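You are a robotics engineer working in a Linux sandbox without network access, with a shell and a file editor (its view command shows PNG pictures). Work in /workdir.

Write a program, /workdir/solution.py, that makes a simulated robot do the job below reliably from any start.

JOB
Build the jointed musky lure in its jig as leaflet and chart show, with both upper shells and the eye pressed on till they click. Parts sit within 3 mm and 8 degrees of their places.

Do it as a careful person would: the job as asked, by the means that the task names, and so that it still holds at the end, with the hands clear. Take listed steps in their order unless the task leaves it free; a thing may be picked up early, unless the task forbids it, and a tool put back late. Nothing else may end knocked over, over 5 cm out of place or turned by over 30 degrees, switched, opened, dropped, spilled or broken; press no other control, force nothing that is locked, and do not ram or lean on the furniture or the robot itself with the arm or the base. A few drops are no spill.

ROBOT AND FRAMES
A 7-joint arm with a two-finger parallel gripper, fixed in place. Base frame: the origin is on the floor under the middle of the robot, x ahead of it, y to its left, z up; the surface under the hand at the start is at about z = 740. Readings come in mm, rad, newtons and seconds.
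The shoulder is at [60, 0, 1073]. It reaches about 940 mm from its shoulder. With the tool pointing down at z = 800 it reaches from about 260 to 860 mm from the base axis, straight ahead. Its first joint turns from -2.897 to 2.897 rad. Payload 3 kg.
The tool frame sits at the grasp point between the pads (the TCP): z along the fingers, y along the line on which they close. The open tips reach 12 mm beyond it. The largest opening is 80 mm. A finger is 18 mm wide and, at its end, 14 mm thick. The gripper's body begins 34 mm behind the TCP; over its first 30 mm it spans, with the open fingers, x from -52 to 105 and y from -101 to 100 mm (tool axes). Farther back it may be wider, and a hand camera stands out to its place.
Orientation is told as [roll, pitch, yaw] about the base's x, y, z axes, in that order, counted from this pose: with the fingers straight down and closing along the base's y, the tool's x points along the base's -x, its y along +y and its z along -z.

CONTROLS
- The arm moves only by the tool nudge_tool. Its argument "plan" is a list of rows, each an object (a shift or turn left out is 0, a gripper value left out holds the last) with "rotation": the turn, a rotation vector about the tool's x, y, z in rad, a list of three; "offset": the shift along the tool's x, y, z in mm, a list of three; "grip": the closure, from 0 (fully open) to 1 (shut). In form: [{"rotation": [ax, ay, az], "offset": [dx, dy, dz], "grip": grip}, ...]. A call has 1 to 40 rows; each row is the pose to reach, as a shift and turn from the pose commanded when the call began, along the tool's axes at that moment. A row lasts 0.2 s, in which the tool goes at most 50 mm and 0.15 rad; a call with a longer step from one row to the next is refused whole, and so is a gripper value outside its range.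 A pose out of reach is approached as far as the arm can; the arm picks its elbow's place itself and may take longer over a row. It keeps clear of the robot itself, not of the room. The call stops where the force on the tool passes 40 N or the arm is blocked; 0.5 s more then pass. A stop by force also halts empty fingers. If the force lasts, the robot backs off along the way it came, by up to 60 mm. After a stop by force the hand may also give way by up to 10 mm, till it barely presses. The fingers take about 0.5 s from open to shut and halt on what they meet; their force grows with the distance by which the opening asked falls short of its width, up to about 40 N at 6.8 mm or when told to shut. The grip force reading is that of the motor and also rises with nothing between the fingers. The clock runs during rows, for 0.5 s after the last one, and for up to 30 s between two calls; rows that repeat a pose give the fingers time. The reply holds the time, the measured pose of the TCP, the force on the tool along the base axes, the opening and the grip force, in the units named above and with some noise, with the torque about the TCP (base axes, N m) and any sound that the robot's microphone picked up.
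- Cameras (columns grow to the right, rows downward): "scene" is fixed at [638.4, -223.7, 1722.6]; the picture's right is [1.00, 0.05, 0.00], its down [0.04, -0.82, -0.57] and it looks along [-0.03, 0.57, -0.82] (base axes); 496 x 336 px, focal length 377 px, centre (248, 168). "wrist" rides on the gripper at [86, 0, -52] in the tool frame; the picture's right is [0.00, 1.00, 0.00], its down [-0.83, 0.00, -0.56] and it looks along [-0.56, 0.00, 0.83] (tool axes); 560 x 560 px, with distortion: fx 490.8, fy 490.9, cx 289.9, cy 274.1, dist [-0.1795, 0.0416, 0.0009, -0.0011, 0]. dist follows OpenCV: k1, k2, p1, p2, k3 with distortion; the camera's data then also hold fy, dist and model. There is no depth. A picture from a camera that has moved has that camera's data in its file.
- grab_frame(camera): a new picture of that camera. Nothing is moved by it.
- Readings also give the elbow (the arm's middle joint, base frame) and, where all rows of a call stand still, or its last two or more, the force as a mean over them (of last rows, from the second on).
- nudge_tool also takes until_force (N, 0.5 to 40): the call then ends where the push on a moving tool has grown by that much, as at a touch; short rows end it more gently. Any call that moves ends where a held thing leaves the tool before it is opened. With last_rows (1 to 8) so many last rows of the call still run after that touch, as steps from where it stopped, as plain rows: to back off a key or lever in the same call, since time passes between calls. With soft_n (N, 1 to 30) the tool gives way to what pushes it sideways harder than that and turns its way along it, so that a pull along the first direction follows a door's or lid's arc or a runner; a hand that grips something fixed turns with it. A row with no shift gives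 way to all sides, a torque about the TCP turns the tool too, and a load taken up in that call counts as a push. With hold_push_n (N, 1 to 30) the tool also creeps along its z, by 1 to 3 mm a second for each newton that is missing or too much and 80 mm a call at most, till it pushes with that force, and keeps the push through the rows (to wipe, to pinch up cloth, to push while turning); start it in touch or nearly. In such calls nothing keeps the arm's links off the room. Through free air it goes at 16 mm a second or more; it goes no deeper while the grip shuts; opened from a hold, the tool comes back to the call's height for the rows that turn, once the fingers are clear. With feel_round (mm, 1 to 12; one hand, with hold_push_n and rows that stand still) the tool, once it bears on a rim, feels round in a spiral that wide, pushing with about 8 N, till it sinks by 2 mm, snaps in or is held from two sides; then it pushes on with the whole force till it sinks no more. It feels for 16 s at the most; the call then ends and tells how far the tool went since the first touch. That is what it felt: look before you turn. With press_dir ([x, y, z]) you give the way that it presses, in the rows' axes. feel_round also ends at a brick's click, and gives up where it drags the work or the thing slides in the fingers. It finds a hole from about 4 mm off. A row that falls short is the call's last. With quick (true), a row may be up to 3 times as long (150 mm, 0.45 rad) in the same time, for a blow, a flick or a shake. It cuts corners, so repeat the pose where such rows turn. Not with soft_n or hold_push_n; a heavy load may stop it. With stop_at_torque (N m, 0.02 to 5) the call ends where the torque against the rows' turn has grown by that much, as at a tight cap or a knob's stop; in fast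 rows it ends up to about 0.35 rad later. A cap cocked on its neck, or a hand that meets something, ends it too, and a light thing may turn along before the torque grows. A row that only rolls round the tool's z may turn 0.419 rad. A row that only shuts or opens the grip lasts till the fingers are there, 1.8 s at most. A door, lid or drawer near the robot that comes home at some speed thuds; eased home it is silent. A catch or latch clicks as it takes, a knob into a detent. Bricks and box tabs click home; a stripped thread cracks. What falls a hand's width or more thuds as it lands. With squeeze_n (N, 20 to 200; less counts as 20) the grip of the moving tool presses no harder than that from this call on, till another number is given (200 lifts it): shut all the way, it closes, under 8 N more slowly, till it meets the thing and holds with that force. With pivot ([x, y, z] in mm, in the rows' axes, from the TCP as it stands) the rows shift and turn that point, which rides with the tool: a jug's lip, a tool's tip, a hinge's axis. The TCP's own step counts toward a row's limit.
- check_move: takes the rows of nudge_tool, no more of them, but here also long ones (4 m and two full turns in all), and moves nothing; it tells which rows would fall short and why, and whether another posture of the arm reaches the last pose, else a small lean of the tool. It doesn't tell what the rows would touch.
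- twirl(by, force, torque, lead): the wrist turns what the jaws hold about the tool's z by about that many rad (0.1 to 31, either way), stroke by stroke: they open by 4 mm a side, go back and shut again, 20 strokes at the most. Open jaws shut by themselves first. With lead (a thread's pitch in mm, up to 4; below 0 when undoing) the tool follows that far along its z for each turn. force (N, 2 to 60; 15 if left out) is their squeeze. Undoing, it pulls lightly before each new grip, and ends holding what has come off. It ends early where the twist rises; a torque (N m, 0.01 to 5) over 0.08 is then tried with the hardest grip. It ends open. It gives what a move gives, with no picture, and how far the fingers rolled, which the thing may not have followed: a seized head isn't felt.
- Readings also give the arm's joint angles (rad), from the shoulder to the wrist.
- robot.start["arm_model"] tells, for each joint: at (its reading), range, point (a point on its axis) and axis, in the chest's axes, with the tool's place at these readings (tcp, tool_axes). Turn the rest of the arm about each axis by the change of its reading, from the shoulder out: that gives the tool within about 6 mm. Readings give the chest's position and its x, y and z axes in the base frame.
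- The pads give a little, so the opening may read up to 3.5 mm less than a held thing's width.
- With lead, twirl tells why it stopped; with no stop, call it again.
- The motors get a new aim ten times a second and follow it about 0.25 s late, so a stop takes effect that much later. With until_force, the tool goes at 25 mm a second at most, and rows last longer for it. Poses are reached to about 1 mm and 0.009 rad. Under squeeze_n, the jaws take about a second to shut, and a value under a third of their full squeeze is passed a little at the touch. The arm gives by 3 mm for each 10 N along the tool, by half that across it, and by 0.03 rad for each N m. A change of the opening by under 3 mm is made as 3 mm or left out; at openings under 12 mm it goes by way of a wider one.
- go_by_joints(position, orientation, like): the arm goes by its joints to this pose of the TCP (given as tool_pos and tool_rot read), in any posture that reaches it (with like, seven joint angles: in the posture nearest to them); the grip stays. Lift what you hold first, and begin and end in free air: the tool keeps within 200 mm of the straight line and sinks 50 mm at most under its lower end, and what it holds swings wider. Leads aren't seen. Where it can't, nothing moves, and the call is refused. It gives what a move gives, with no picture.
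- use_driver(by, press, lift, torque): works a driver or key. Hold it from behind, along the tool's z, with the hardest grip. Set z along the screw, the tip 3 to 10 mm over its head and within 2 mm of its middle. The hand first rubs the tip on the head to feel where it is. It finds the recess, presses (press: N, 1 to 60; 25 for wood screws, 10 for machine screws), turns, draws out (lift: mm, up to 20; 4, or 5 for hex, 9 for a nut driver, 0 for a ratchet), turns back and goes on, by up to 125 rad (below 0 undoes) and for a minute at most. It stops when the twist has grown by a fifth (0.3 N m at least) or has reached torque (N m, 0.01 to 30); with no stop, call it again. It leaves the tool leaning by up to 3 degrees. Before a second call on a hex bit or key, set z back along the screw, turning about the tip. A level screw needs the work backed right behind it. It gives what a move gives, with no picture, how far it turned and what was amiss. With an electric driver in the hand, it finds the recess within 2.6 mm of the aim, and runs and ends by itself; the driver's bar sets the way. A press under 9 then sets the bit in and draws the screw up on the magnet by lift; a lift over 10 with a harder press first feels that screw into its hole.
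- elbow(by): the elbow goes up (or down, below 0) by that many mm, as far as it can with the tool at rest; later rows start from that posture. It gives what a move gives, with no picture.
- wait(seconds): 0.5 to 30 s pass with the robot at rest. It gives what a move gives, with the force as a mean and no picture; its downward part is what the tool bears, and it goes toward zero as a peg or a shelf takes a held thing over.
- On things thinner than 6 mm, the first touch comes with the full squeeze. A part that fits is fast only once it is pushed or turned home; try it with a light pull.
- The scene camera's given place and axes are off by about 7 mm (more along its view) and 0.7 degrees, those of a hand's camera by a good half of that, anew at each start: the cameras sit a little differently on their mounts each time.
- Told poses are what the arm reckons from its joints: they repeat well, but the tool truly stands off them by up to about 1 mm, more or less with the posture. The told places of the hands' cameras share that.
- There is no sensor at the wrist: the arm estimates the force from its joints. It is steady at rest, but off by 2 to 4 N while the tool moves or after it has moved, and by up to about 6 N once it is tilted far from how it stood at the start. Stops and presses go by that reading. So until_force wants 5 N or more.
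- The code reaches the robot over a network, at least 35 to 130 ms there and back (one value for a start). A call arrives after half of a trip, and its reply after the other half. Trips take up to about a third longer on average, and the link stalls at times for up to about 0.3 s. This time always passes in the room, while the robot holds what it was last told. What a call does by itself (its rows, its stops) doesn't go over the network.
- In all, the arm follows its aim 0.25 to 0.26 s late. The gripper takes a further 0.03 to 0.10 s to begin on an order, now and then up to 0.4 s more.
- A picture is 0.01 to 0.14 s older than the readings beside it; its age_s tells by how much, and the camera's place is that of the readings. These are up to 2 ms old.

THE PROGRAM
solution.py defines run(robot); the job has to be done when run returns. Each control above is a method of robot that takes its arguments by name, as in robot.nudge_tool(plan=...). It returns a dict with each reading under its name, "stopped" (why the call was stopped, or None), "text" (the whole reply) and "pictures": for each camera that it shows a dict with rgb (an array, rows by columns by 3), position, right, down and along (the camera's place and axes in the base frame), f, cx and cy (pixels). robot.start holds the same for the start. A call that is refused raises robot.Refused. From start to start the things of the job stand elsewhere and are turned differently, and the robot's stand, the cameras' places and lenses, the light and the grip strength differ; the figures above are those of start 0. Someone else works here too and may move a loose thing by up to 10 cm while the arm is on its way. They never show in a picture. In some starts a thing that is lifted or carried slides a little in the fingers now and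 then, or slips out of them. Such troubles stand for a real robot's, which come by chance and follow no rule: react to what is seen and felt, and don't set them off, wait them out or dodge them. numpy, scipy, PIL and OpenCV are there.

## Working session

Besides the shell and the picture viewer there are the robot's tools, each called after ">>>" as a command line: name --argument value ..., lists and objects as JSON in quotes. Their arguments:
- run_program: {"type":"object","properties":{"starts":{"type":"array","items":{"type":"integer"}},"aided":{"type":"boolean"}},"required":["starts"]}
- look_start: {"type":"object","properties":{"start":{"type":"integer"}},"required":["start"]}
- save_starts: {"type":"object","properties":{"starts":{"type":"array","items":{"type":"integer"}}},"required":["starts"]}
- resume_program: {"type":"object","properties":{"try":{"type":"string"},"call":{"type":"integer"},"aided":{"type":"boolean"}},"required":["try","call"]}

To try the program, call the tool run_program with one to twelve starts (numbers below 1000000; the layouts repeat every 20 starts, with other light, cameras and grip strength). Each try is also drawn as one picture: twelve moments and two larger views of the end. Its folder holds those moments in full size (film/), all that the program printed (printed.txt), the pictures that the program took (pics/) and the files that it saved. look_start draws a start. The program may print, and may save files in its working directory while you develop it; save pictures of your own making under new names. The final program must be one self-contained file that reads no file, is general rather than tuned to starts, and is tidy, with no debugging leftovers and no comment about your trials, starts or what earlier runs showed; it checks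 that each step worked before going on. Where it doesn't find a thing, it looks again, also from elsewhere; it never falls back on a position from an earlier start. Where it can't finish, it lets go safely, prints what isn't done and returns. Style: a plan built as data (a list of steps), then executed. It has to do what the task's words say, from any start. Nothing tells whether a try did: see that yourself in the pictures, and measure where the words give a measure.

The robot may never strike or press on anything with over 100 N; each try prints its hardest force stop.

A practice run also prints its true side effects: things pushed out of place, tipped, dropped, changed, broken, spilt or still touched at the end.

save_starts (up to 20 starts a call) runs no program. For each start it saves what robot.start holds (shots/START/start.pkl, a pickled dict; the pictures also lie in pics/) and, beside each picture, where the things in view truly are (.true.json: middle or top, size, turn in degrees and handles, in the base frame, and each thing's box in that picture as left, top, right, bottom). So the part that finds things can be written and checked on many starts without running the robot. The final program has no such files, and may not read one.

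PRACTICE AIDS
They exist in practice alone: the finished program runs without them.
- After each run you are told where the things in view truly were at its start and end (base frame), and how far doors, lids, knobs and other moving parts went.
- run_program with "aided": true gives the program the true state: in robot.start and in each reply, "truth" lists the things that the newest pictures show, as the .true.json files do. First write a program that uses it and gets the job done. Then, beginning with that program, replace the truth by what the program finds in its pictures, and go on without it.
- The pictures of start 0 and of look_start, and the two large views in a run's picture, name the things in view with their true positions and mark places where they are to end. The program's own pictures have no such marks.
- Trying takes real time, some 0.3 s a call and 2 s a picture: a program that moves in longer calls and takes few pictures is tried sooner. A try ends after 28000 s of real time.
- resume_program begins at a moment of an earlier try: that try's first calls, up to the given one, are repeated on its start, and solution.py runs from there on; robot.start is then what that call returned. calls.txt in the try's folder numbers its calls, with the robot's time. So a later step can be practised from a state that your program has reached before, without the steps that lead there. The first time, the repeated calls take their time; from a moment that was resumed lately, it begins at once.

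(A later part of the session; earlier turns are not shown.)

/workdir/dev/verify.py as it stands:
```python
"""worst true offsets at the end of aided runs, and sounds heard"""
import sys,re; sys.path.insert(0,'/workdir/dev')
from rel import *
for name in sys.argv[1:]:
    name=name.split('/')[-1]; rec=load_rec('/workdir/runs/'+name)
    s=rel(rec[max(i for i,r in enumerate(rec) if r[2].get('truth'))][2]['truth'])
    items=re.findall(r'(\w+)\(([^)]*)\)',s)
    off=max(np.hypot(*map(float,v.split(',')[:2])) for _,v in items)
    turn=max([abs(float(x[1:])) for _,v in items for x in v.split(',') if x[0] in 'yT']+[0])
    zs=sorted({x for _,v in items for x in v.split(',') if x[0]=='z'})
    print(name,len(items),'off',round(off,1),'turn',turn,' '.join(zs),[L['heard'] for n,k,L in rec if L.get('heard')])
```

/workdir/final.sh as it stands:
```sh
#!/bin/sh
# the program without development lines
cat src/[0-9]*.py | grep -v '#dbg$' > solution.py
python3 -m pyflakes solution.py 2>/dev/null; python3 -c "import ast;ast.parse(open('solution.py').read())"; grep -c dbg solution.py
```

>>> run_program --starts '[2000,120,121,122,123,124,125,126,127,128,129,130]' --aided true

```text
start 2000: the program ran to its end; ended at 424 s after 258 calls; force stops 0; side effects: none; picture: runs/033_start2000/film.png
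truly, at the start (base frame, mm): lower head shell middle [226.0, 548.0, 749.0], turned 112.0 degrees; lower tail shell middle [282.0, 738.0, 749.0], turned -143.0 degrees; wire hanger middle [426.0, 308.0, 748.0], turned -179.0 degrees; wire hanger middle [462.0, 592.0, 748.0], turned 138.0 degrees; wire hanger middle [440.0, 723.0, 748.0], turned -25.0 degrees; wire hanger middle [321.0, 469.0, 748.0], turned -102.0 degrees; joint link middle [399.0, 369.0, 748.0], turned 31.0 degrees; large ballast slug middle [804.0, 342.0, 748.0], turned -142.0 degrees; small ballast slug middle [565.0, 251.0, 748.0], turned 121.0 degrees; rattle chamber middle [571.0, 518.0, 748.0], turned -151.0 degrees; diving lip middle [731.0, 365.0, 763.0], turned -62.0 degrees; upper head shell middle [897.0, 124.0, 751.0], turned -146.0 degrees; upper tail shell middle [744.0, 210.0, 749.0], turned 29.0 degrees; glass eye middle [693.0, 294.0, 745.0], turned 48.0 degrees
truly, at the end (base frame, mm): lower head shell middle [569.0, 387.0, 761.0], turned -45.0 degrees; lower tail shell middle [462.0, 494.0, 761.0], turned -45.0 degrees; wire hanger middle [443.0, 489.0, 769.0], turned -133.0 degrees; wire hanger middle [563.0, 359.0, 769.0], turned -136.0 degrees; wire hanger middle [627.0, 329.0, 769.0], turned -44.0 degrees; wire hanger middle [428.0, 527.0, 769.0], turned 135.0 degrees; joint link middle [503.0, 452.0, 769.0], turned -45.0 degrees; diving lip middle [578.0, 332.0, 770.0], turned -46.0 degrees; upper head shell middle [569.0, 387.0, 781.0], turned -44.0 degrees; upper tail shell middle [462.0, 494.0, 779.0], turned -46.0 degrees; glass eye middle [606.0, 351.0, 793.0], turned -12.0 degrees; slotted block middle [727.0, 363.0, 747.0], turned -62.0 degrees; lure chart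 middle [913.0, 440.0, 873.0], turned -43.0 degrees; leaflet middle [612.0, 807.0, 873.0], turned -43.0 degrees
The lure is built.

start 120: the program ran to its end; ended at 397 s after 254 calls; force stops 0; side effects: none; picture: runs/033_start120/film.png
truly, at the start (base frame, mm): lower head shell middle [226.0, 548.0, 749.0], turned 112.0 degrees; lower tail shell middle [282.0, 738.0, 749.0], turned -143.0 degrees; wire hanger middle [426.0, 308.0, 748.0], turned -179.0 degrees; wire hanger middle [321.0, 469.0, 748.0], turned -102.0 degrees; joint link middle [399.0, 369.0, 748.0], turned 31.0 degrees; large ballast slug middle [804.0, 342.0, 748.0], turned -142.0 degrees; small ballast slug middle [565.0, 251.0, 748.0], turned 121.0 degrees; rattle chamber middle [571.0, 518.0, 748.0], turned -151.0 degrees; diving lip middle [731.0, 365.0, 763.0], turned -62.0 degrees; upper head shell middle [897.0, 124.0, 751.0], turned -146.0 degrees; upper tail shell middle [744.0, 210.0, 749.0], turned 29.0 degrees; glass eye middle [693.0, 294.0, 745.0], turned 48.0 degrees
truly, at the end (base frame, mm): lower head shell middle [568.0, 387.0, 761.0], turned -45.0 degrees; lower tail shell middle [462.0, 493.0, 761.0], turned -45.0 degrees; wire hanger middle [441.0, 489.0, 769.0], turned -134.0 degrees; wire hanger middle [564.0, 359.0, 769.0], turned -132.0 degrees; wire hanger middle [627.0, 328.0, 769.0], turned -45.0 degrees; wire hanger middle [427.0, 527.0, 769.0], turned 136.0 degrees; joint link middle [502.0, 453.0, 769.0], turned -44.0 degrees; diving lip middle [578.0, 330.0, 770.0], turned -45.0 degrees; upper head shell middle [568.0, 387.0, 781.0], turned -45.0 degrees; upper tail shell middle [462.0, 493.0, 779.0], turned -45.0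 degrees; glass eye middle [605.0, 350.0, 793.0], turned -11.0 degrees; slotted block middle [727.0, 363.0, 747.0], turned -62.0 degrees; lure chart middle [913.0, 440.0, 873.0], turned -43.0 degrees; leaflet middle [612.0, 807.0, 873.0], turned -43.0 degrees
The lure is built.

start 121: the program ran to its end; ended at 445 s after 267 calls; force stops 0; side effects: none; picture: runs/033_start121/film.png
truly, at the start (base frame, mm): lower head shell middle [229.0, 395.0, 749.0], turned 66.0 degrees; lower tail shell middle [374.0, 712.0, 749.0], turned 137.0 degrees; wire hanger middle [296.0, 603.0, 748.0], turned -66.0 degrees; wire hanger middle [509.0, 586.0, 748.0], turned -65.0 degrees; joint link middle [549.0, 608.0, 748.0], turned -39.0 degrees; large ballast slug middle [666.0, 227.0, 748.0], turned 22.0 degrees; small ballast slug middle [729.0, 295.0, 748.0], turned 23.0 degrees; rattle chamber middle [392.0, 384.0, 748.0], turned 5.0 degrees; diving lip middle [610.0, 526.0, 763.0], turned -77.0 degrees; upper head shell middle [407.0, 205.0, 751.0], turned 157.0 degrees; upper tail shell middle [797.0, 336.0, 749.0], turned 101.0 degrees; glass eye middle [576.0, 242.0, 745.0], turned -61.0 degrees
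truly, at the end (base frame, mm): lower head shell middle [532.0, 423.0, 761.0], turned -45.0 degrees; lower tail shell middle [425.0, 530.0, 761.0], turned -45.0 degrees; wire hanger middle [405.0, 526.0, 769.0], turned -135.0 degrees; wire hanger middle [591.0, 365.0, 769.0], turned -45.0 degrees; wire hanger middle [391.0, 563.0, 769.0], turned 136.0 degrees; wire hanger middle [528.0, 396.0, 769.0], turned -135.0 degrees; joint link middle [466.0, 489.0, 769.0], turned -46.0 degrees; diving lip middle [542.0, 367.0, 770.0], turned -45.0 degrees; upper head shell middle [532.0, 423.0, 781.0], turned -44.0 degrees; upper tail shell middle [425.0, 530.0, 779.0], turned -45.0 degrees; glass eye middle [570.0, 387.0, 793.0], turned -61.0 degrees; slotted block middle [605.0, 527.0, 747.0], turned -77.0 degrees; leaflet middle [534.0, 855.0, 873.0], turned -45.0 degrees; lure chart middle [880.0, 542.0, 873.0], turned -40.0 degrees
The lure is built.

start 122: the program ran to its end; ended at 620 s after 350 calls; force stops 0; side effects: none; picture: runs/033_start122/film.png
truly, at the start (base frame, mm): lower head shell middle [219.0, 577.0, 749.0], turned 30.0 degrees; lower tail shell middle [364.0, 820.0, 749.0], turned 119.0 degrees; wire hanger middle [441.0, 395.0, 748.0], turned 9.0 degrees; wire hanger middle [315.0, 394.0, 748.0], turned -173.0 degrees; wire hanger middle [221.0, 692.0, 748.0], turned -108.0 degrees; wire hanger middle [403.0, 734.0, 748.0], turned 71.0 degrees; joint link middle [734.0, 451.0, 748.0], turned -30.0 degrees; large ballast slug middle [640.0, 271.0, 748.0], turned 42.0 degrees; small ballast slug middle [469.0, 326.0, 748.0], turned 15.0 degrees; rattle chamber middle [615.0, 530.0, 748.0], turned -50.0 degrees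; diving lip middle [691.0, 512.0, 763.0], turned -61.0 degrees; upper head shell middle [727.0, 195.0, 751.0], turned -124.0 degrees; upper tail shell middle [519.0, 235.0, 749.0], turned 68.0 degrees; glass eye middle [737.0, 88.0, 745.0], turned 68.0 degrees
truly, at the end (base frame, mm): lower head shell middle [533.0, 423.0, 761.0], turned -45.0 degrees; lower tail shell middle [426.0, 529.0, 761.0], turned -45.0 degrees; wire hanger middle [591.0, 364.0, 769.0], turned -46.0 degrees; wire hanger middle [407.0, 524.0, 769.0], turned -131.0 degrees; wire hanger middle [392.0, 563.0, 769.0], turned 135.0 degrees; wire hanger middle [528.0, 395.0, 769.0], turned -131.0 degrees; joint link middle [467.0, 489.0, 769.0], turned -45.0 degrees; diving lip middle [542.0, 366.0, 770.0], turned -45.0 degrees; upper head shell middle [533.0, 423.0, 781.0], turned -45.0 degrees; upper tail shell middle [426.0, 529.0, 779.0], turned -45.0 degrees; glass eye middle [570.0, 386.0, 793.0], turned 98.0 degrees; slotted block middle [687.0, 509.0, 747.0], turned -61.0 degrees; lure chart middle [886.0, 536.0, 873.0], turned -48.0 degrees
Trying again: the part has slipped from the fingers.
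Trying again: the part has slipped from the fingers.
Trying again: the part has slipped from the fingers.
The lure is built.

start 123: the program ran to its end; ended at 532 s after 330 calls; force stops 0; side effects: none; picture: runs/033_start123/film.png
truly, at the start (base frame, mm): lower head shell middle [307.0, 426.0, 749.0], turned -15.0 degrees; lower tail shell middle [230.0, 650.0, 749.0], turned -150.0 degrees; wire hanger middle [334.0, 623.0, 748.0], turned -42.0 degrees; wire hanger middle [585.0, 506.0, 748.0], turned 41.0 degrees; joint link middle [299.0, 794.0, 748.0], turned -116.0 degrees; large ballast slug middle [425.0, 288.0, 748.0], turned -20.0 degrees; small ballast slug middle [607.0, 137.0, 748.0], turned 3.0 degrees; rattle chamber middle [629.0, 460.0, 748.0], turned -27.0 degrees; diving lip middle [719.0, 433.0, 763.0], turned -17.0 degrees; upper head shell middle [829.0, 259.0, 751.0], turned -56.0 degrees; upper tail shell middle [725.0, 176.0, 749.0], turned -56.0 degrees; glass eye middle [504.0, 306.0, 745.0], turned 158.0 degrees
truly, at the end (base frame, mm): lower head shell middle [568.0, 387.0, 761.0], turned -45.0 degrees; lower tail shell middle [462.0, 494.0, 761.0], turned -45.0 degrees; wire hanger middle [427.0, 526.0, 769.0], turned 136.0 degrees; wire hanger middle [442.0, 488.0, 769.0], turned -136.0 degrees; wire hanger middle [627.0, 329.0, 769.0], turned -45.0 degrees; wire hanger middle [563.0, 360.0, 769.0], turned -132.0 degrees; joint link middle [503.0, 453.0, 769.0], turned 135.0 degrees; diving lip middle [577.0, 330.0, 770.0], turned -44.0 degrees; upper head shell middle [568.0, 387.0, 781.0], turned -45.0 degrees; upper tail shell middle [462.0, 494.0, 779.0], turned -44.0 degrees;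 glass eye middle [605.0, 350.0, 793.0], turned -158.0 degrees; slotted block middle [718.0, 428.0, 747.0], turned -17.0 degrees; lure chart middle [912.0, 492.0, 873.0], turned -51.0 degrees; leaflet middle [576.0, 832.0, 873.0], turned -46.0 degrees
Trying again: the joint link has slid in the fingers.
Trying again: the part has slipped from the fingers.
Trying again: the upper head shell is not where it was.
The lure is built.

start 124: the program ran to its end; ended at 607 s after 353 calls; force stops 2, the hardest at 46 N; side effects: none; picture: runs/033_start124/film.png
truly, at the start (base frame, mm): lower head shell middle [229.0, 414.0, 749.0], turned -29.0 degrees; lower tail shell middle [396.0, 672.0, 749.0], turned 18.0 degrees; wire hanger middle [284.0, 789.0, 748.0], turned 140.0 degrees; wire hanger middle [376.0, 391.0, 748.0], turned 119.0 degrees; wire hanger middle [477.0, 612.0, 748.0], turned -112.0 degrees; wire hanger middle [220.0, 822.0, 748.0], turned 76.0 degrees; joint link middle [294.0, 697.0, 748.0], turned 156.0 degrees; large ballast slug middle [579.0, 577.0, 748.0], turned -93.0 degrees; small ballast slug middle [702.0, 306.0, 748.0], turned -56.0 degrees; rattle chamber middle [757.0, 383.0, 748.0], turned 31.0 degrees; diving lip middle [718.0, 456.0, 763.0], turned -33.0 degrees; upper head shell middle [690.0, 207.0, 751.0], turned 126.0 degrees; upper tail shell middle [662.0, 98.0, 749.0], turned 122.0 degrees; glass eye middle [761.0, 245.0, 745.0], turned 25.0 degrees
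truly, at the end (base frame, mm): lower head shell middle [567.0, 387.0, 761.0], turned -45.0 degrees; lower tail shell middle [461.0, 494.0, 761.0], turned -45.0 degrees; wire hanger middle [563.0, 359.0, 769.0], turned -135.0 degrees; wire hanger middle [442.0, 488.0, 769.0], turned -133.0 degrees; wire hanger middle [427.0, 527.0, 769.0], turned 136.0 degrees; wire hanger middle [627.0, 329.0, 769.0], turned -44.0 degrees; joint link middle [502.0, 453.0, 769.0], turned 133.0 degrees; diving lip middle [578.0, 331.0, 770.0], turned -44.0 degrees; upper head shell middle [567.0, 387.0, 781.0], turned -45.0 degrees; upper tail shell middle [461.0, 494.0, 779.0], turned -44.0 degrees; glass eye middle [604.0, 350.0, 793.0], turned 40.0 degrees; slotted block middle [716.0, 452.0, 747.0], turned -33.0 degrees; lure chart middle [905.0, 498.0, 873.0], turned -45.0 degrees; leaflet middle [577.0, 819.0, 873.0], turned -39.0 degrees
Trying again: the part has slipped from the fingers.
Trying again: the large slug is not where it was.
Trying again: the part has slipped from the fingers.
The lure is built.

start 125: the program ran to its end; ended at 385 s after 251 calls; force stops 0; side effects: none; picture: runs/033_start125/film.png
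truly, at the start (base frame, mm): lower head shell middle [313.0, 383.0, 749.0], turned -105.0 degrees; lower tail shell middle [237.0, 660.0, 749.0], turned -69.0 degrees; wire hanger middle [92.0, 787.0, 748.0], turned -57.0 degrees; wire hanger middle [123.0, 681.0, 748.0], turned -135.0 degrees; wire hanger middle [370.0, 704.0, 748.0], turned -104.0 degrees; wire hanger middle [125.0, 810.0, 748.0], turned -56.0 degrees; joint link middle [156.0, 554.0, 748.0], turned -70.0 degrees; large ballast slug middle [518.0, 159.0, 748.0], turned -105.0 degrees; small ballast slug middle [478.0, 264.0, 748.0], turned -132.0 degrees; rattle chamber middle [456.0, 356.0, 748.0], turned -133.0 degrees; diving lip middle [624.0, 468.0, 763.0], turned -43.0 degrees; upper head shell middle [836.0, 272.0, 751.0], turned -31.0 degrees; upper tail shell middle [507.0, 602.0, 749.0], turned 111.0 degrees; glass eye middle [586.0, 565.0, 745.0], turned -131.0 degrees
truly, at the end (base frame, mm): lower head shell middle [497.0, 458.0, 761.0], turned -45.0 degrees; lower tail shell middle [390.0, 565.0, 761.0], turned -45.0 degrees; wire hanger middle [491.0, 430.0, 769.0], turned -135.0 degrees; wire hanger middle [370.0, 562.0, 769.0], turned -136.0 degrees; wire hanger middle [356.0, 598.0, 769.0], turned 136.0 degrees; wire hanger middle [555.0, 401.0, 769.0], turned -45.0 degrees; joint link middle [430.0, 524.0, 769.0], turned 132.0 degrees; diving lip middle [506.0, 402.0, 770.0], turned -44.0 degrees; upper head shell middle [497.0, 458.0, 781.0], turned -44.0 degrees; upper tail shell middle [390.0, 565.0, 779.0], turned -45.0 degrees; glass eye middle [534.0, 422.0, 793.0], turned -116.0 degrees; slotted block middle [621.0, 464.0, 747.0], turned -43.0 degrees; leaflet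 middle [470.0, 894.0, 873.0], turned -39.0 degrees; lure chart middle [857.0, 581.0, 873.0], turned -35.0 degrees
The lure is built.

start 126: the program ran to its end; ended at 451 s after 276 calls; force stops 0; side effects: none; picture: runs/033_start126/film.png
truly, at the start (base frame, mm): lower head shell middle [218.0, 437.0, 749.0], turned 104.0 degrees; lower tail shell middle [226.0, 645.0, 749.0], turned 108.0 degrees; joint link middle [526.0, 619.0, 748.0], turned -118.0 degrees; large ballast slug middle [745.0, 282.0, 748.0], turned 101.0 degrees; rattle chamber middle [729.0, 323.0, 748.0], turned 45.0 degrees; diving lip middle [659.0, 466.0, 763.0], turned -75.0 degrees; upper head shell middle [564.0, 112.0, 751.0], turned 174.0 degrees; upper tail shell middle [773.0, 80.0, 749.0], turned 31.0 degrees; glass eye middle [838.0, 175.0, 745.0], turned -87.0 degrees
truly, at the end (base frame, mm): lower head shell middle [532.0, 423.0, 761.0], turned -45.0 degrees; lower tail shell middle [425.0, 528.0, 761.0], turned -44.0 degrees; wire hanger middle [527.0, 396.0, 769.0], turned -134.0 degrees; wire hanger middle [406.0, 524.0, 769.0], turned -130.0 degrees; wire hanger middle [390.0, 562.0, 769.0], turned 137.0 degrees; wire hanger middle [590.0, 366.0, 769.0], turned -46.0 degrees; joint link middle [467.0, 489.0, 769.0], turned -44.0 degrees; diving lip middle [542.0, 368.0, 770.0], turned -46.0 degrees; upper head shell middle [532.0, 423.0, 781.0], turned -45.0 degrees; upper tail shell middle [425.0, 528.0, 779.0], turned -44.0 degrees; glass eye middle [569.0, 387.0, 793.0], turned -38.0 degrees; slotted block middle [654.0, 465.0, 747.0], turned -75.0 degrees; leaflet middle [536.0, 831.0, 873.0], turned -49.0 degrees; lure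 chart middle [894.0, 512.0, 873.0], turned -33.0 degrees
Trying again: the wire hanger is not where it was.
The lure is built.

start 127: the program ran to its end; ended at 477 s after 294 calls; force stops 0; side effects: none; picture: runs/033_start127/film.png
truly, at the start (base frame, mm): lower head shell middle [186.0, 701.0, 749.0], turned -45.0 degrees; lower tail shell middle [87.0, 664.0, 749.0], turned -25.0 degrees; wire hanger middle [338.0, 796.0, 748.0], turned -167.0 degrees; wire hanger middle [342.0, 702.0, 748.0], turned -112.0 degrees; wire hanger middle [206.0, 789.0, 748.0], turned 132.0 degrees; wire hanger middle [312.0, 724.0, 748.0], turned -126.0 degrees; joint link middle [458.0, 647.0, 748.0], turned 82.0 degrees; large ballast slug middle [357.0, 450.0, 748.0], turned -21.0 degrees; diving lip middle [589.0, 572.0, 763.0], turned -61.0 degrees; upper head shell middle [490.0, 266.0, 751.0], turned 127.0 degrees; upper tail shell middle [758.0, 227.0, 749.0], turned 113.0 degrees
truly, at the end (base frame, mm): lower head shell middle [497.0, 459.0, 761.0], turned -45.0 degrees; lower tail shell middle [390.0, 565.0, 761.0], turned -45.0 degrees; wire hanger middle [555.0, 400.0, 769.0], turned -44.0 degrees; wire hanger middle [355.0, 599.0, 769.0], turned 135.0 degrees; wire hanger middle [369.0, 561.0, 769.0], turned -138.0 degrees; wire hanger middle [491.0, 431.0, 769.0], turned -136.0 degrees; joint link middle [431.0, 524.0, 769.0], turned -44.0 degrees; diving lip middle [505.0, 403.0, 770.0], turned -46.0 degrees; upper head shell middle [497.0, 459.0, 781.0], turned -46.0 degrees; upper tail shell middle [390.0, 565.0, 779.0], turned -45.0 degrees; glass eye middle [533.0, 421.0, 793.0], turned 160.0 degrees; slotted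 block middle [584.0, 570.0, 747.0], turned -61.0 degrees; lure chart middle [831.0, 566.0, 873.0], turned -40.0 degrees; leaflet middle [503.0, 895.0, 873.0], turned -51.0 degrees
The lure is built.

start 128: the program ran to its end; ended at 457 s after 276 calls; force stops 0; side effects: none; picture: runs/033_start128/film.png
truly, at the start (base frame, mm): lower head shell middle [277.0, 808.0, 749.0], turned -43.0 degrees; lower tail shell middle [416.0, 713.0, 749.0], turned -41.0 degrees; wire hanger middle [261.0, 373.0, 748.0], turned 158.0 degrees; wire hanger middle [264.0, 513.0, 748.0], turned 37.0 degrees; wire hanger middle [293.0, 696.0, 748.0], turned 53.0 degrees; wire hanger middle [195.0, 491.0, 748.0], turned 62.0 degrees; joint link middle [684.0, 476.0, 748.0], turned 135.0 degrees; large ballast slug middle [510.0, 639.0, 748.0], turned 153.0 degrees; small ballast slug middle [552.0, 235.0, 748.0], turned 112.0 degrees; rattle chamber middle [749.0, 243.0, 748.0], turned 83.0 degrees; diving lip middle [712.0, 376.0, 763.0], turned -47.0 degrees; upper head shell middle [656.0, 97.0, 751.0], turned 94.0 degrees; upper tail shell middle [851.0, 151.0, 749.0], turned 172.0 degrees; glass eye middle [814.0, 371.0, 745.0], turned -62.0 degrees; slotted block middle [708.0, 372.0, 747.0], turned -47.0 degrees
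truly, at the end (base frame, mm): lower head shell middle [568.0, 388.0, 761.0], turned -45.0 degrees; lower tail shell middle [461.0, 494.0, 761.0], turned -45.0 degrees; wire hanger middle [426.0, 528.0, 769.0], turned 136.0 degrees; wire hanger middle [441.0, 491.0, 769.0], turned -135.0 degrees; wire hanger middle [563.0, 360.0, 769.0], turned -136.0 degrees; wire hanger middle [626.0, 330.0, 769.0], turned -46.0 degrees; joint link middle [502.0, 453.0, 769.0], turned 134.0 degrees; diving lip middle [576.0, 331.0, 770.0], turned -45.0 degrees; upper head shell middle [568.0, 388.0, 781.0], turned -45.0 degrees; upper tail shell middle [461.0, 494.0, 779.0], turned -45.0 degrees; glass eye middle [605.0, 351.0, 793.0], turned -49.0 degrees; slotted block middle [708.0, 372.0, 747.0], turned -47.0 degrees; leaflet middle [587.0, 802.0, 873.0], turned -44.0 degrees; lure chart middle [910.0, 497.0, 873.0], turned -42.0 degrees
The lure is built.

start 129: the program ran to its end; ended at 381 s after 244 calls; force stops 0; side effects: none; picture: runs/033_start129/film.png
truly, at the start (base frame, mm): lower head shell middle [206.0, 690.0, 749.0], turned -53.0 degrees; lower tail shell middle [98.0, 568.0, 749.0], turned 71.0 degrees; wire hanger middle [521.0, 633.0, 748.0], turned -112.0 degrees; joint link middle [356.0, 405.0, 748.0], turned 41.0 degrees; large ballast slug middle [569.0, 568.0, 748.0], turned -88.0 degrees; small ballast slug middle [752.0, 390.0, 748.0], turned -120.0 degrees; rattle chamber middle [551.0, 492.0, 748.0], turned -166.0 degrees; diving lip middle [644.0, 422.0, 763.0], turned -13.0 degrees; upper head shell middle [511.0, 145.0, 751.0], turned 109.0 degrees; upper tail shell middle [773.0, 158.0, 749.0], turned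 20.0 degrees; glass eye middle [712.0, 376.0, 745.0], turned 179.0 degrees
truly, at the end (base frame, mm): lower head shell middle [497.0, 459.0, 761.0], turned -45.0 degrees; lower tail shell middle [390.0, 565.0, 761.0], turned -45.0 degrees; wire hanger middle [370.0, 561.0, 769.0], turned -136.0 degrees; wire hanger middle [356.0, 599.0, 769.0], turned 134.0 degrees; wire hanger middle [556.0, 401.0, 769.0], turned -45.0 degrees; wire hanger middle [492.0, 431.0, 769.0], turned -134.0 degrees; joint link middle [430.0, 524.0, 769.0], turned -45.0 degrees; diving lip middle [508.0, 403.0, 770.0], turned -43.0 degrees; upper head shell middle [497.0, 459.0, 781.0], turned -44.0 degrees; upper tail shell middle [390.0, 565.0, 779.0], turned -46.0 degrees; glass eye middle [535.0, 423.0, 793.0], turned -166.0 degrees; slotted block middle [643.0, 418.0, 747.0], turned -13.0 degrees; leaflet middle [539.0, 886.0, 873.0], turned -33.0 degrees; lure chart middle [860.0, 562.0, 873.0], turned -46.0 degrees
The lure is built.

start 130: the program ran to its end; ended at 500 s after 314 calls; force stops 0; side effects: none; picture: runs/033_start130/film.png
truly, at the start (base frame, mm): lower head shell middle [291.0, 605.0, 749.0], turned -44.0 degrees; lower tail shell middle [307.0, 783.0, 749.0], turned -111.0 degrees; wire hanger middle [456.0, 265.0, 748.0], turned 61.0 degrees; wire hanger middle [215.0, 709.0, 748.0], turned 123.0 degrees; wire hanger middle [474.0, 662.0, 748.0], turned -32.0 degrees; wire hanger middle [283.0, 518.0, 748.0], turned -107.0 degrees; joint link middle [485.0, 582.0, 748.0], turned -167.0 degrees; large ballast slug middle [672.0, 466.0, 748.0], turned 130.0 degrees; small ballast slug middle [770.0, 328.0, 748.0],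 turned 83.0 degrees; rattle chamber middle [517.0, 240.0, 748.0], turned -10.0 degrees; diving lip middle [766.0, 423.0, 763.0], turned -23.0 degrees; upper head shell middle [855.0, 213.0, 751.0], turned 141.0 degrees; upper tail shell middle [650.0, 143.0, 749.0], turned 69.0 degrees; glass eye middle [786.0, 129.0, 745.0], turned 162.0 degrees
truly, at the end (base frame, mm): lower head shell middle [603.0, 351.0, 761.0], turned -45.0 degrees; lower tail shell middle [497.0, 458.0, 761.0], turned -45.0 degrees; wire hanger middle [663.0, 293.0, 769.0], turned -44.0 degrees; wire hanger middle [478.0, 453.0, 769.0], turned -134.0 degrees; wire hanger middle [599.0, 323.0, 769.0], turned -134.0 degrees; wire hanger middle [462.0, 491.0, 769.0], turned 136.0 degrees; joint link middle [537.0, 418.0, 769.0], turned 132.0 degrees; diving lip middle [612.0, 295.0, 770.0], turned -46.0 degrees; upper head shell middle [603.0, 351.0, 781.0], turned -45.0 degrees; upper tail shell middle [497.0, 458.0, 779.0], turned -45.0 degrees; glass eye middle [640.0, 314.0, 793.0], turned -180.0 degrees; slotted block middle [764.0, 418.0, 747.0], turned -23.0 degrees; lure chart middle [944.0, 465.0, 873.0], turned -44.0 degrees; leaflet middle [605.0, 799.0, 873.0], turned -44.0 degrees
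Trying again: the part has slipped from the fingers.
Trying again: the lower head shell has slid in the fingers.
Trying again: the part has slipped from the fingers.
The lure is built.
```

```bash
cd /workdir; python3 dev/verify.py runs/033_*; grep -h calibrated runs/033_*/log.txt | sed 's/.*calibrated//' | cut -c1-140
```

```text
033_start120 10 off 1.4 turn 3.0 z769 z770 z779 z781 z793 ['snap', 'snap', 'snap']
033_start121 11 off 1.4 turn 1.0 z769 z770 z779 z781 z793 ['snap', 'snap', 'snap']
033_start122 11 off 1.4 turn 4.0 z769 z770 z779 z781 z793 ['snap', 'snap', 'snap']
033_start123 11 off 2.2 turn 3.0 z769 z770 z779 z781 z793 ['snap', 'snap', 'snap']
033_start124 10 off 2.0 turn 2.0 z769 z770 z779 z781 z793 ['snap', 'snap', 'snap']
033_start125 10 off 1.4 turn 1.0 z769 z770 z779 z781 z793 ['snap', 'snap', 'snap']
033_start126 10 off 1.4 turn 4.0 z769 z770 z779 z781 z793 ['snap', 'snap', 'snap']
033_start127 9 off 1.4 turn 3.0 z769 z770 z779 z781 z793 ['snap', 'snap', 'snap']
033_start128 11 off 2.2 turn 1.0 z769 z770 z779 z781 z793 ['snap', 'snap', 'snap']
033_start129 10 off 1.4 turn 2.0 z769 z770 z779 z781 z793 ['snap', 'snap', 'snap, pop', 'snap']
033_start130 11 off 1.4 turn 1.0 z769 z770 z779 z781 z793 ['snap', 'snap', 'snap']
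033_start2000 11 off 1.4 turn 2.0 z769 z770 z779 z781 z793 ['snap', 'snap', 'snap']
 0.86 [527.98 427.83] -45.0 [-0.26  5.72 -1.43] [ 0.54 -0.07 -0.3 ] [ 87.17   0.   -51.4 ] [0.44 0.72 0.45] 1
 0.85 [491.58 464.06] -44.81 [ 1.95 -0.49  2.52] [-0.03 -0.16  0.2 ] [ 86.42  -0.01 -52.44] [ 0.91 -0.1  -0.  ] 1
 0.88 [491.83 463.42] -45.01 [-0.76 -1.39 -8.15] [-0.31 -0.12  0.23] [ 86.4    0.   -52.46] [ 0.03  0.63 -0.2 ] 1
 0.89 [525.6  427.97] -44.98 [-1.37  4.37  4.04] [-0.13 -0.17 -0.13] [ 86.34  -0.04 -51.23] [-0.66 -0.24  1.06] 1
 0.83 [527.82 428.39] -45.03 [-2.34 -2.32  0.19] [-0.18 -0.09  0.07] [ 86.46  -0.02 -52.43] [ 0.42  0.87 -0.11] 1
 0.81 [455.72 498.85] -44.85 [-3.45  1.   -4.24] [-0.45  0.26 -0.2 ] [ 86.41  -0.09 -52.28] [0.59 0.68 0.15] 1
 0.85 [490.64 463.31] -45.02 [ 2.76  2.46 -8.24] [-0.55  0.28 -0.1 ] [ 86.41  -0.   -52.27] [-0.69  0.05 -0.07] 1
 0.82 [455.94 499.15] -44.85 [0.87 1.23 4.55] [-0.24  0.35 -0.26] [ 86.4    0.02 -52.48] [ 0.65 -0.28 -0.13] 1
 0.86 [526.12 427.21] -45.03 [ 0.5  -2.59  0.03] [-0.4   0.07  0.2 ] [ 86.52  -0.12 -52.08] [-0.38 -0.39  0.21] 1
 0.84 [454.43 498.72] -44.94 [ 1.79 -1.34  7.1 ] [-0.08 -0.37  0.13] [ 86.4    0.05 -52.59] [-0.76 -0.19 -0.18] 1
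 0.83 [562.07 393.03] -44.95 [ 1.18 -0.58 -1.15] [-0.04  0.38 -0.58] [ 86.33   0.07 -52.55] [ 0.83 -0.17 -0.08] 1
 0.81 [527.04 428.14] -45.06 [ 0.66 -0.57 16.09] [-0.27 -0.03  0.19] [ 86.45  -0.05 -52.61] [ 0.06  0.73 -0.34] 3
```

```bash
cd /workdir; ./final.sh; cp solution.py dev/final_034.py; wc -l solution.py; grep -n -i -E "dbg|truth|open\(['\"f]|pickle|trial|earlier run|start [0-9]|debug|TODO" solution.py; sed -n 1,40p solution.py
```

```text
0
2022 solution.py
2012:    builder, todo = Builder(robot), list(PLAN)
2015:        while todo:
2016:            builder.carry_out(todo[0])
2017:            todo.pop(0)
2019:        print(f"Stopped: {reason}. Not done: {', '.join(step.part for step in todo)}.")
2021:    if not todo:
"""Builds the jointed musky lure in its jig.

The hand camera surveys the table and is calibrated on the jig. Every part is
then found by fitting its outline to the pictures, picked, checked in the hand,
set in under force control and checked in its place. Lengths are in mm, angles
in rad; a pose is a 4 x 4 matrix, and a part's origin lies in its underside.
"""
from dataclasses import dataclass, field, replace
from functools import cache, lru_cache
from itertools import combinations, product
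from operator import itemgetter

import cv2
import numpy as np
from scipy.optimize import least_squares
from scipy.spatial import ConvexHull, cKDTree
from scipy.spatial.transform import Rotation

TABLE = 740.0
SHOULDER = np.array([60.0, 0.0, 1073.0])
PI = np.pi
ALL_ROUND = np.radians(np.arange(0, 360, 15))
inv = np.linalg.inv
norm = np.linalg.norm


# ---------------------------------------------------------------- poses

def pose(position=(0, 0, 0), turn=(0, 0, 0)):
    T = np.eye(4)
    T[:3, :3] = Rotation.from_rotvec(turn).as_matrix()
    T[:3, 3] = position
    return T


def level(x=0.0, y=0.0, z=0.0, yaw=0.0):
    return pose((x, y, z), (0, 0, yaw))


def apply(T, points):
```

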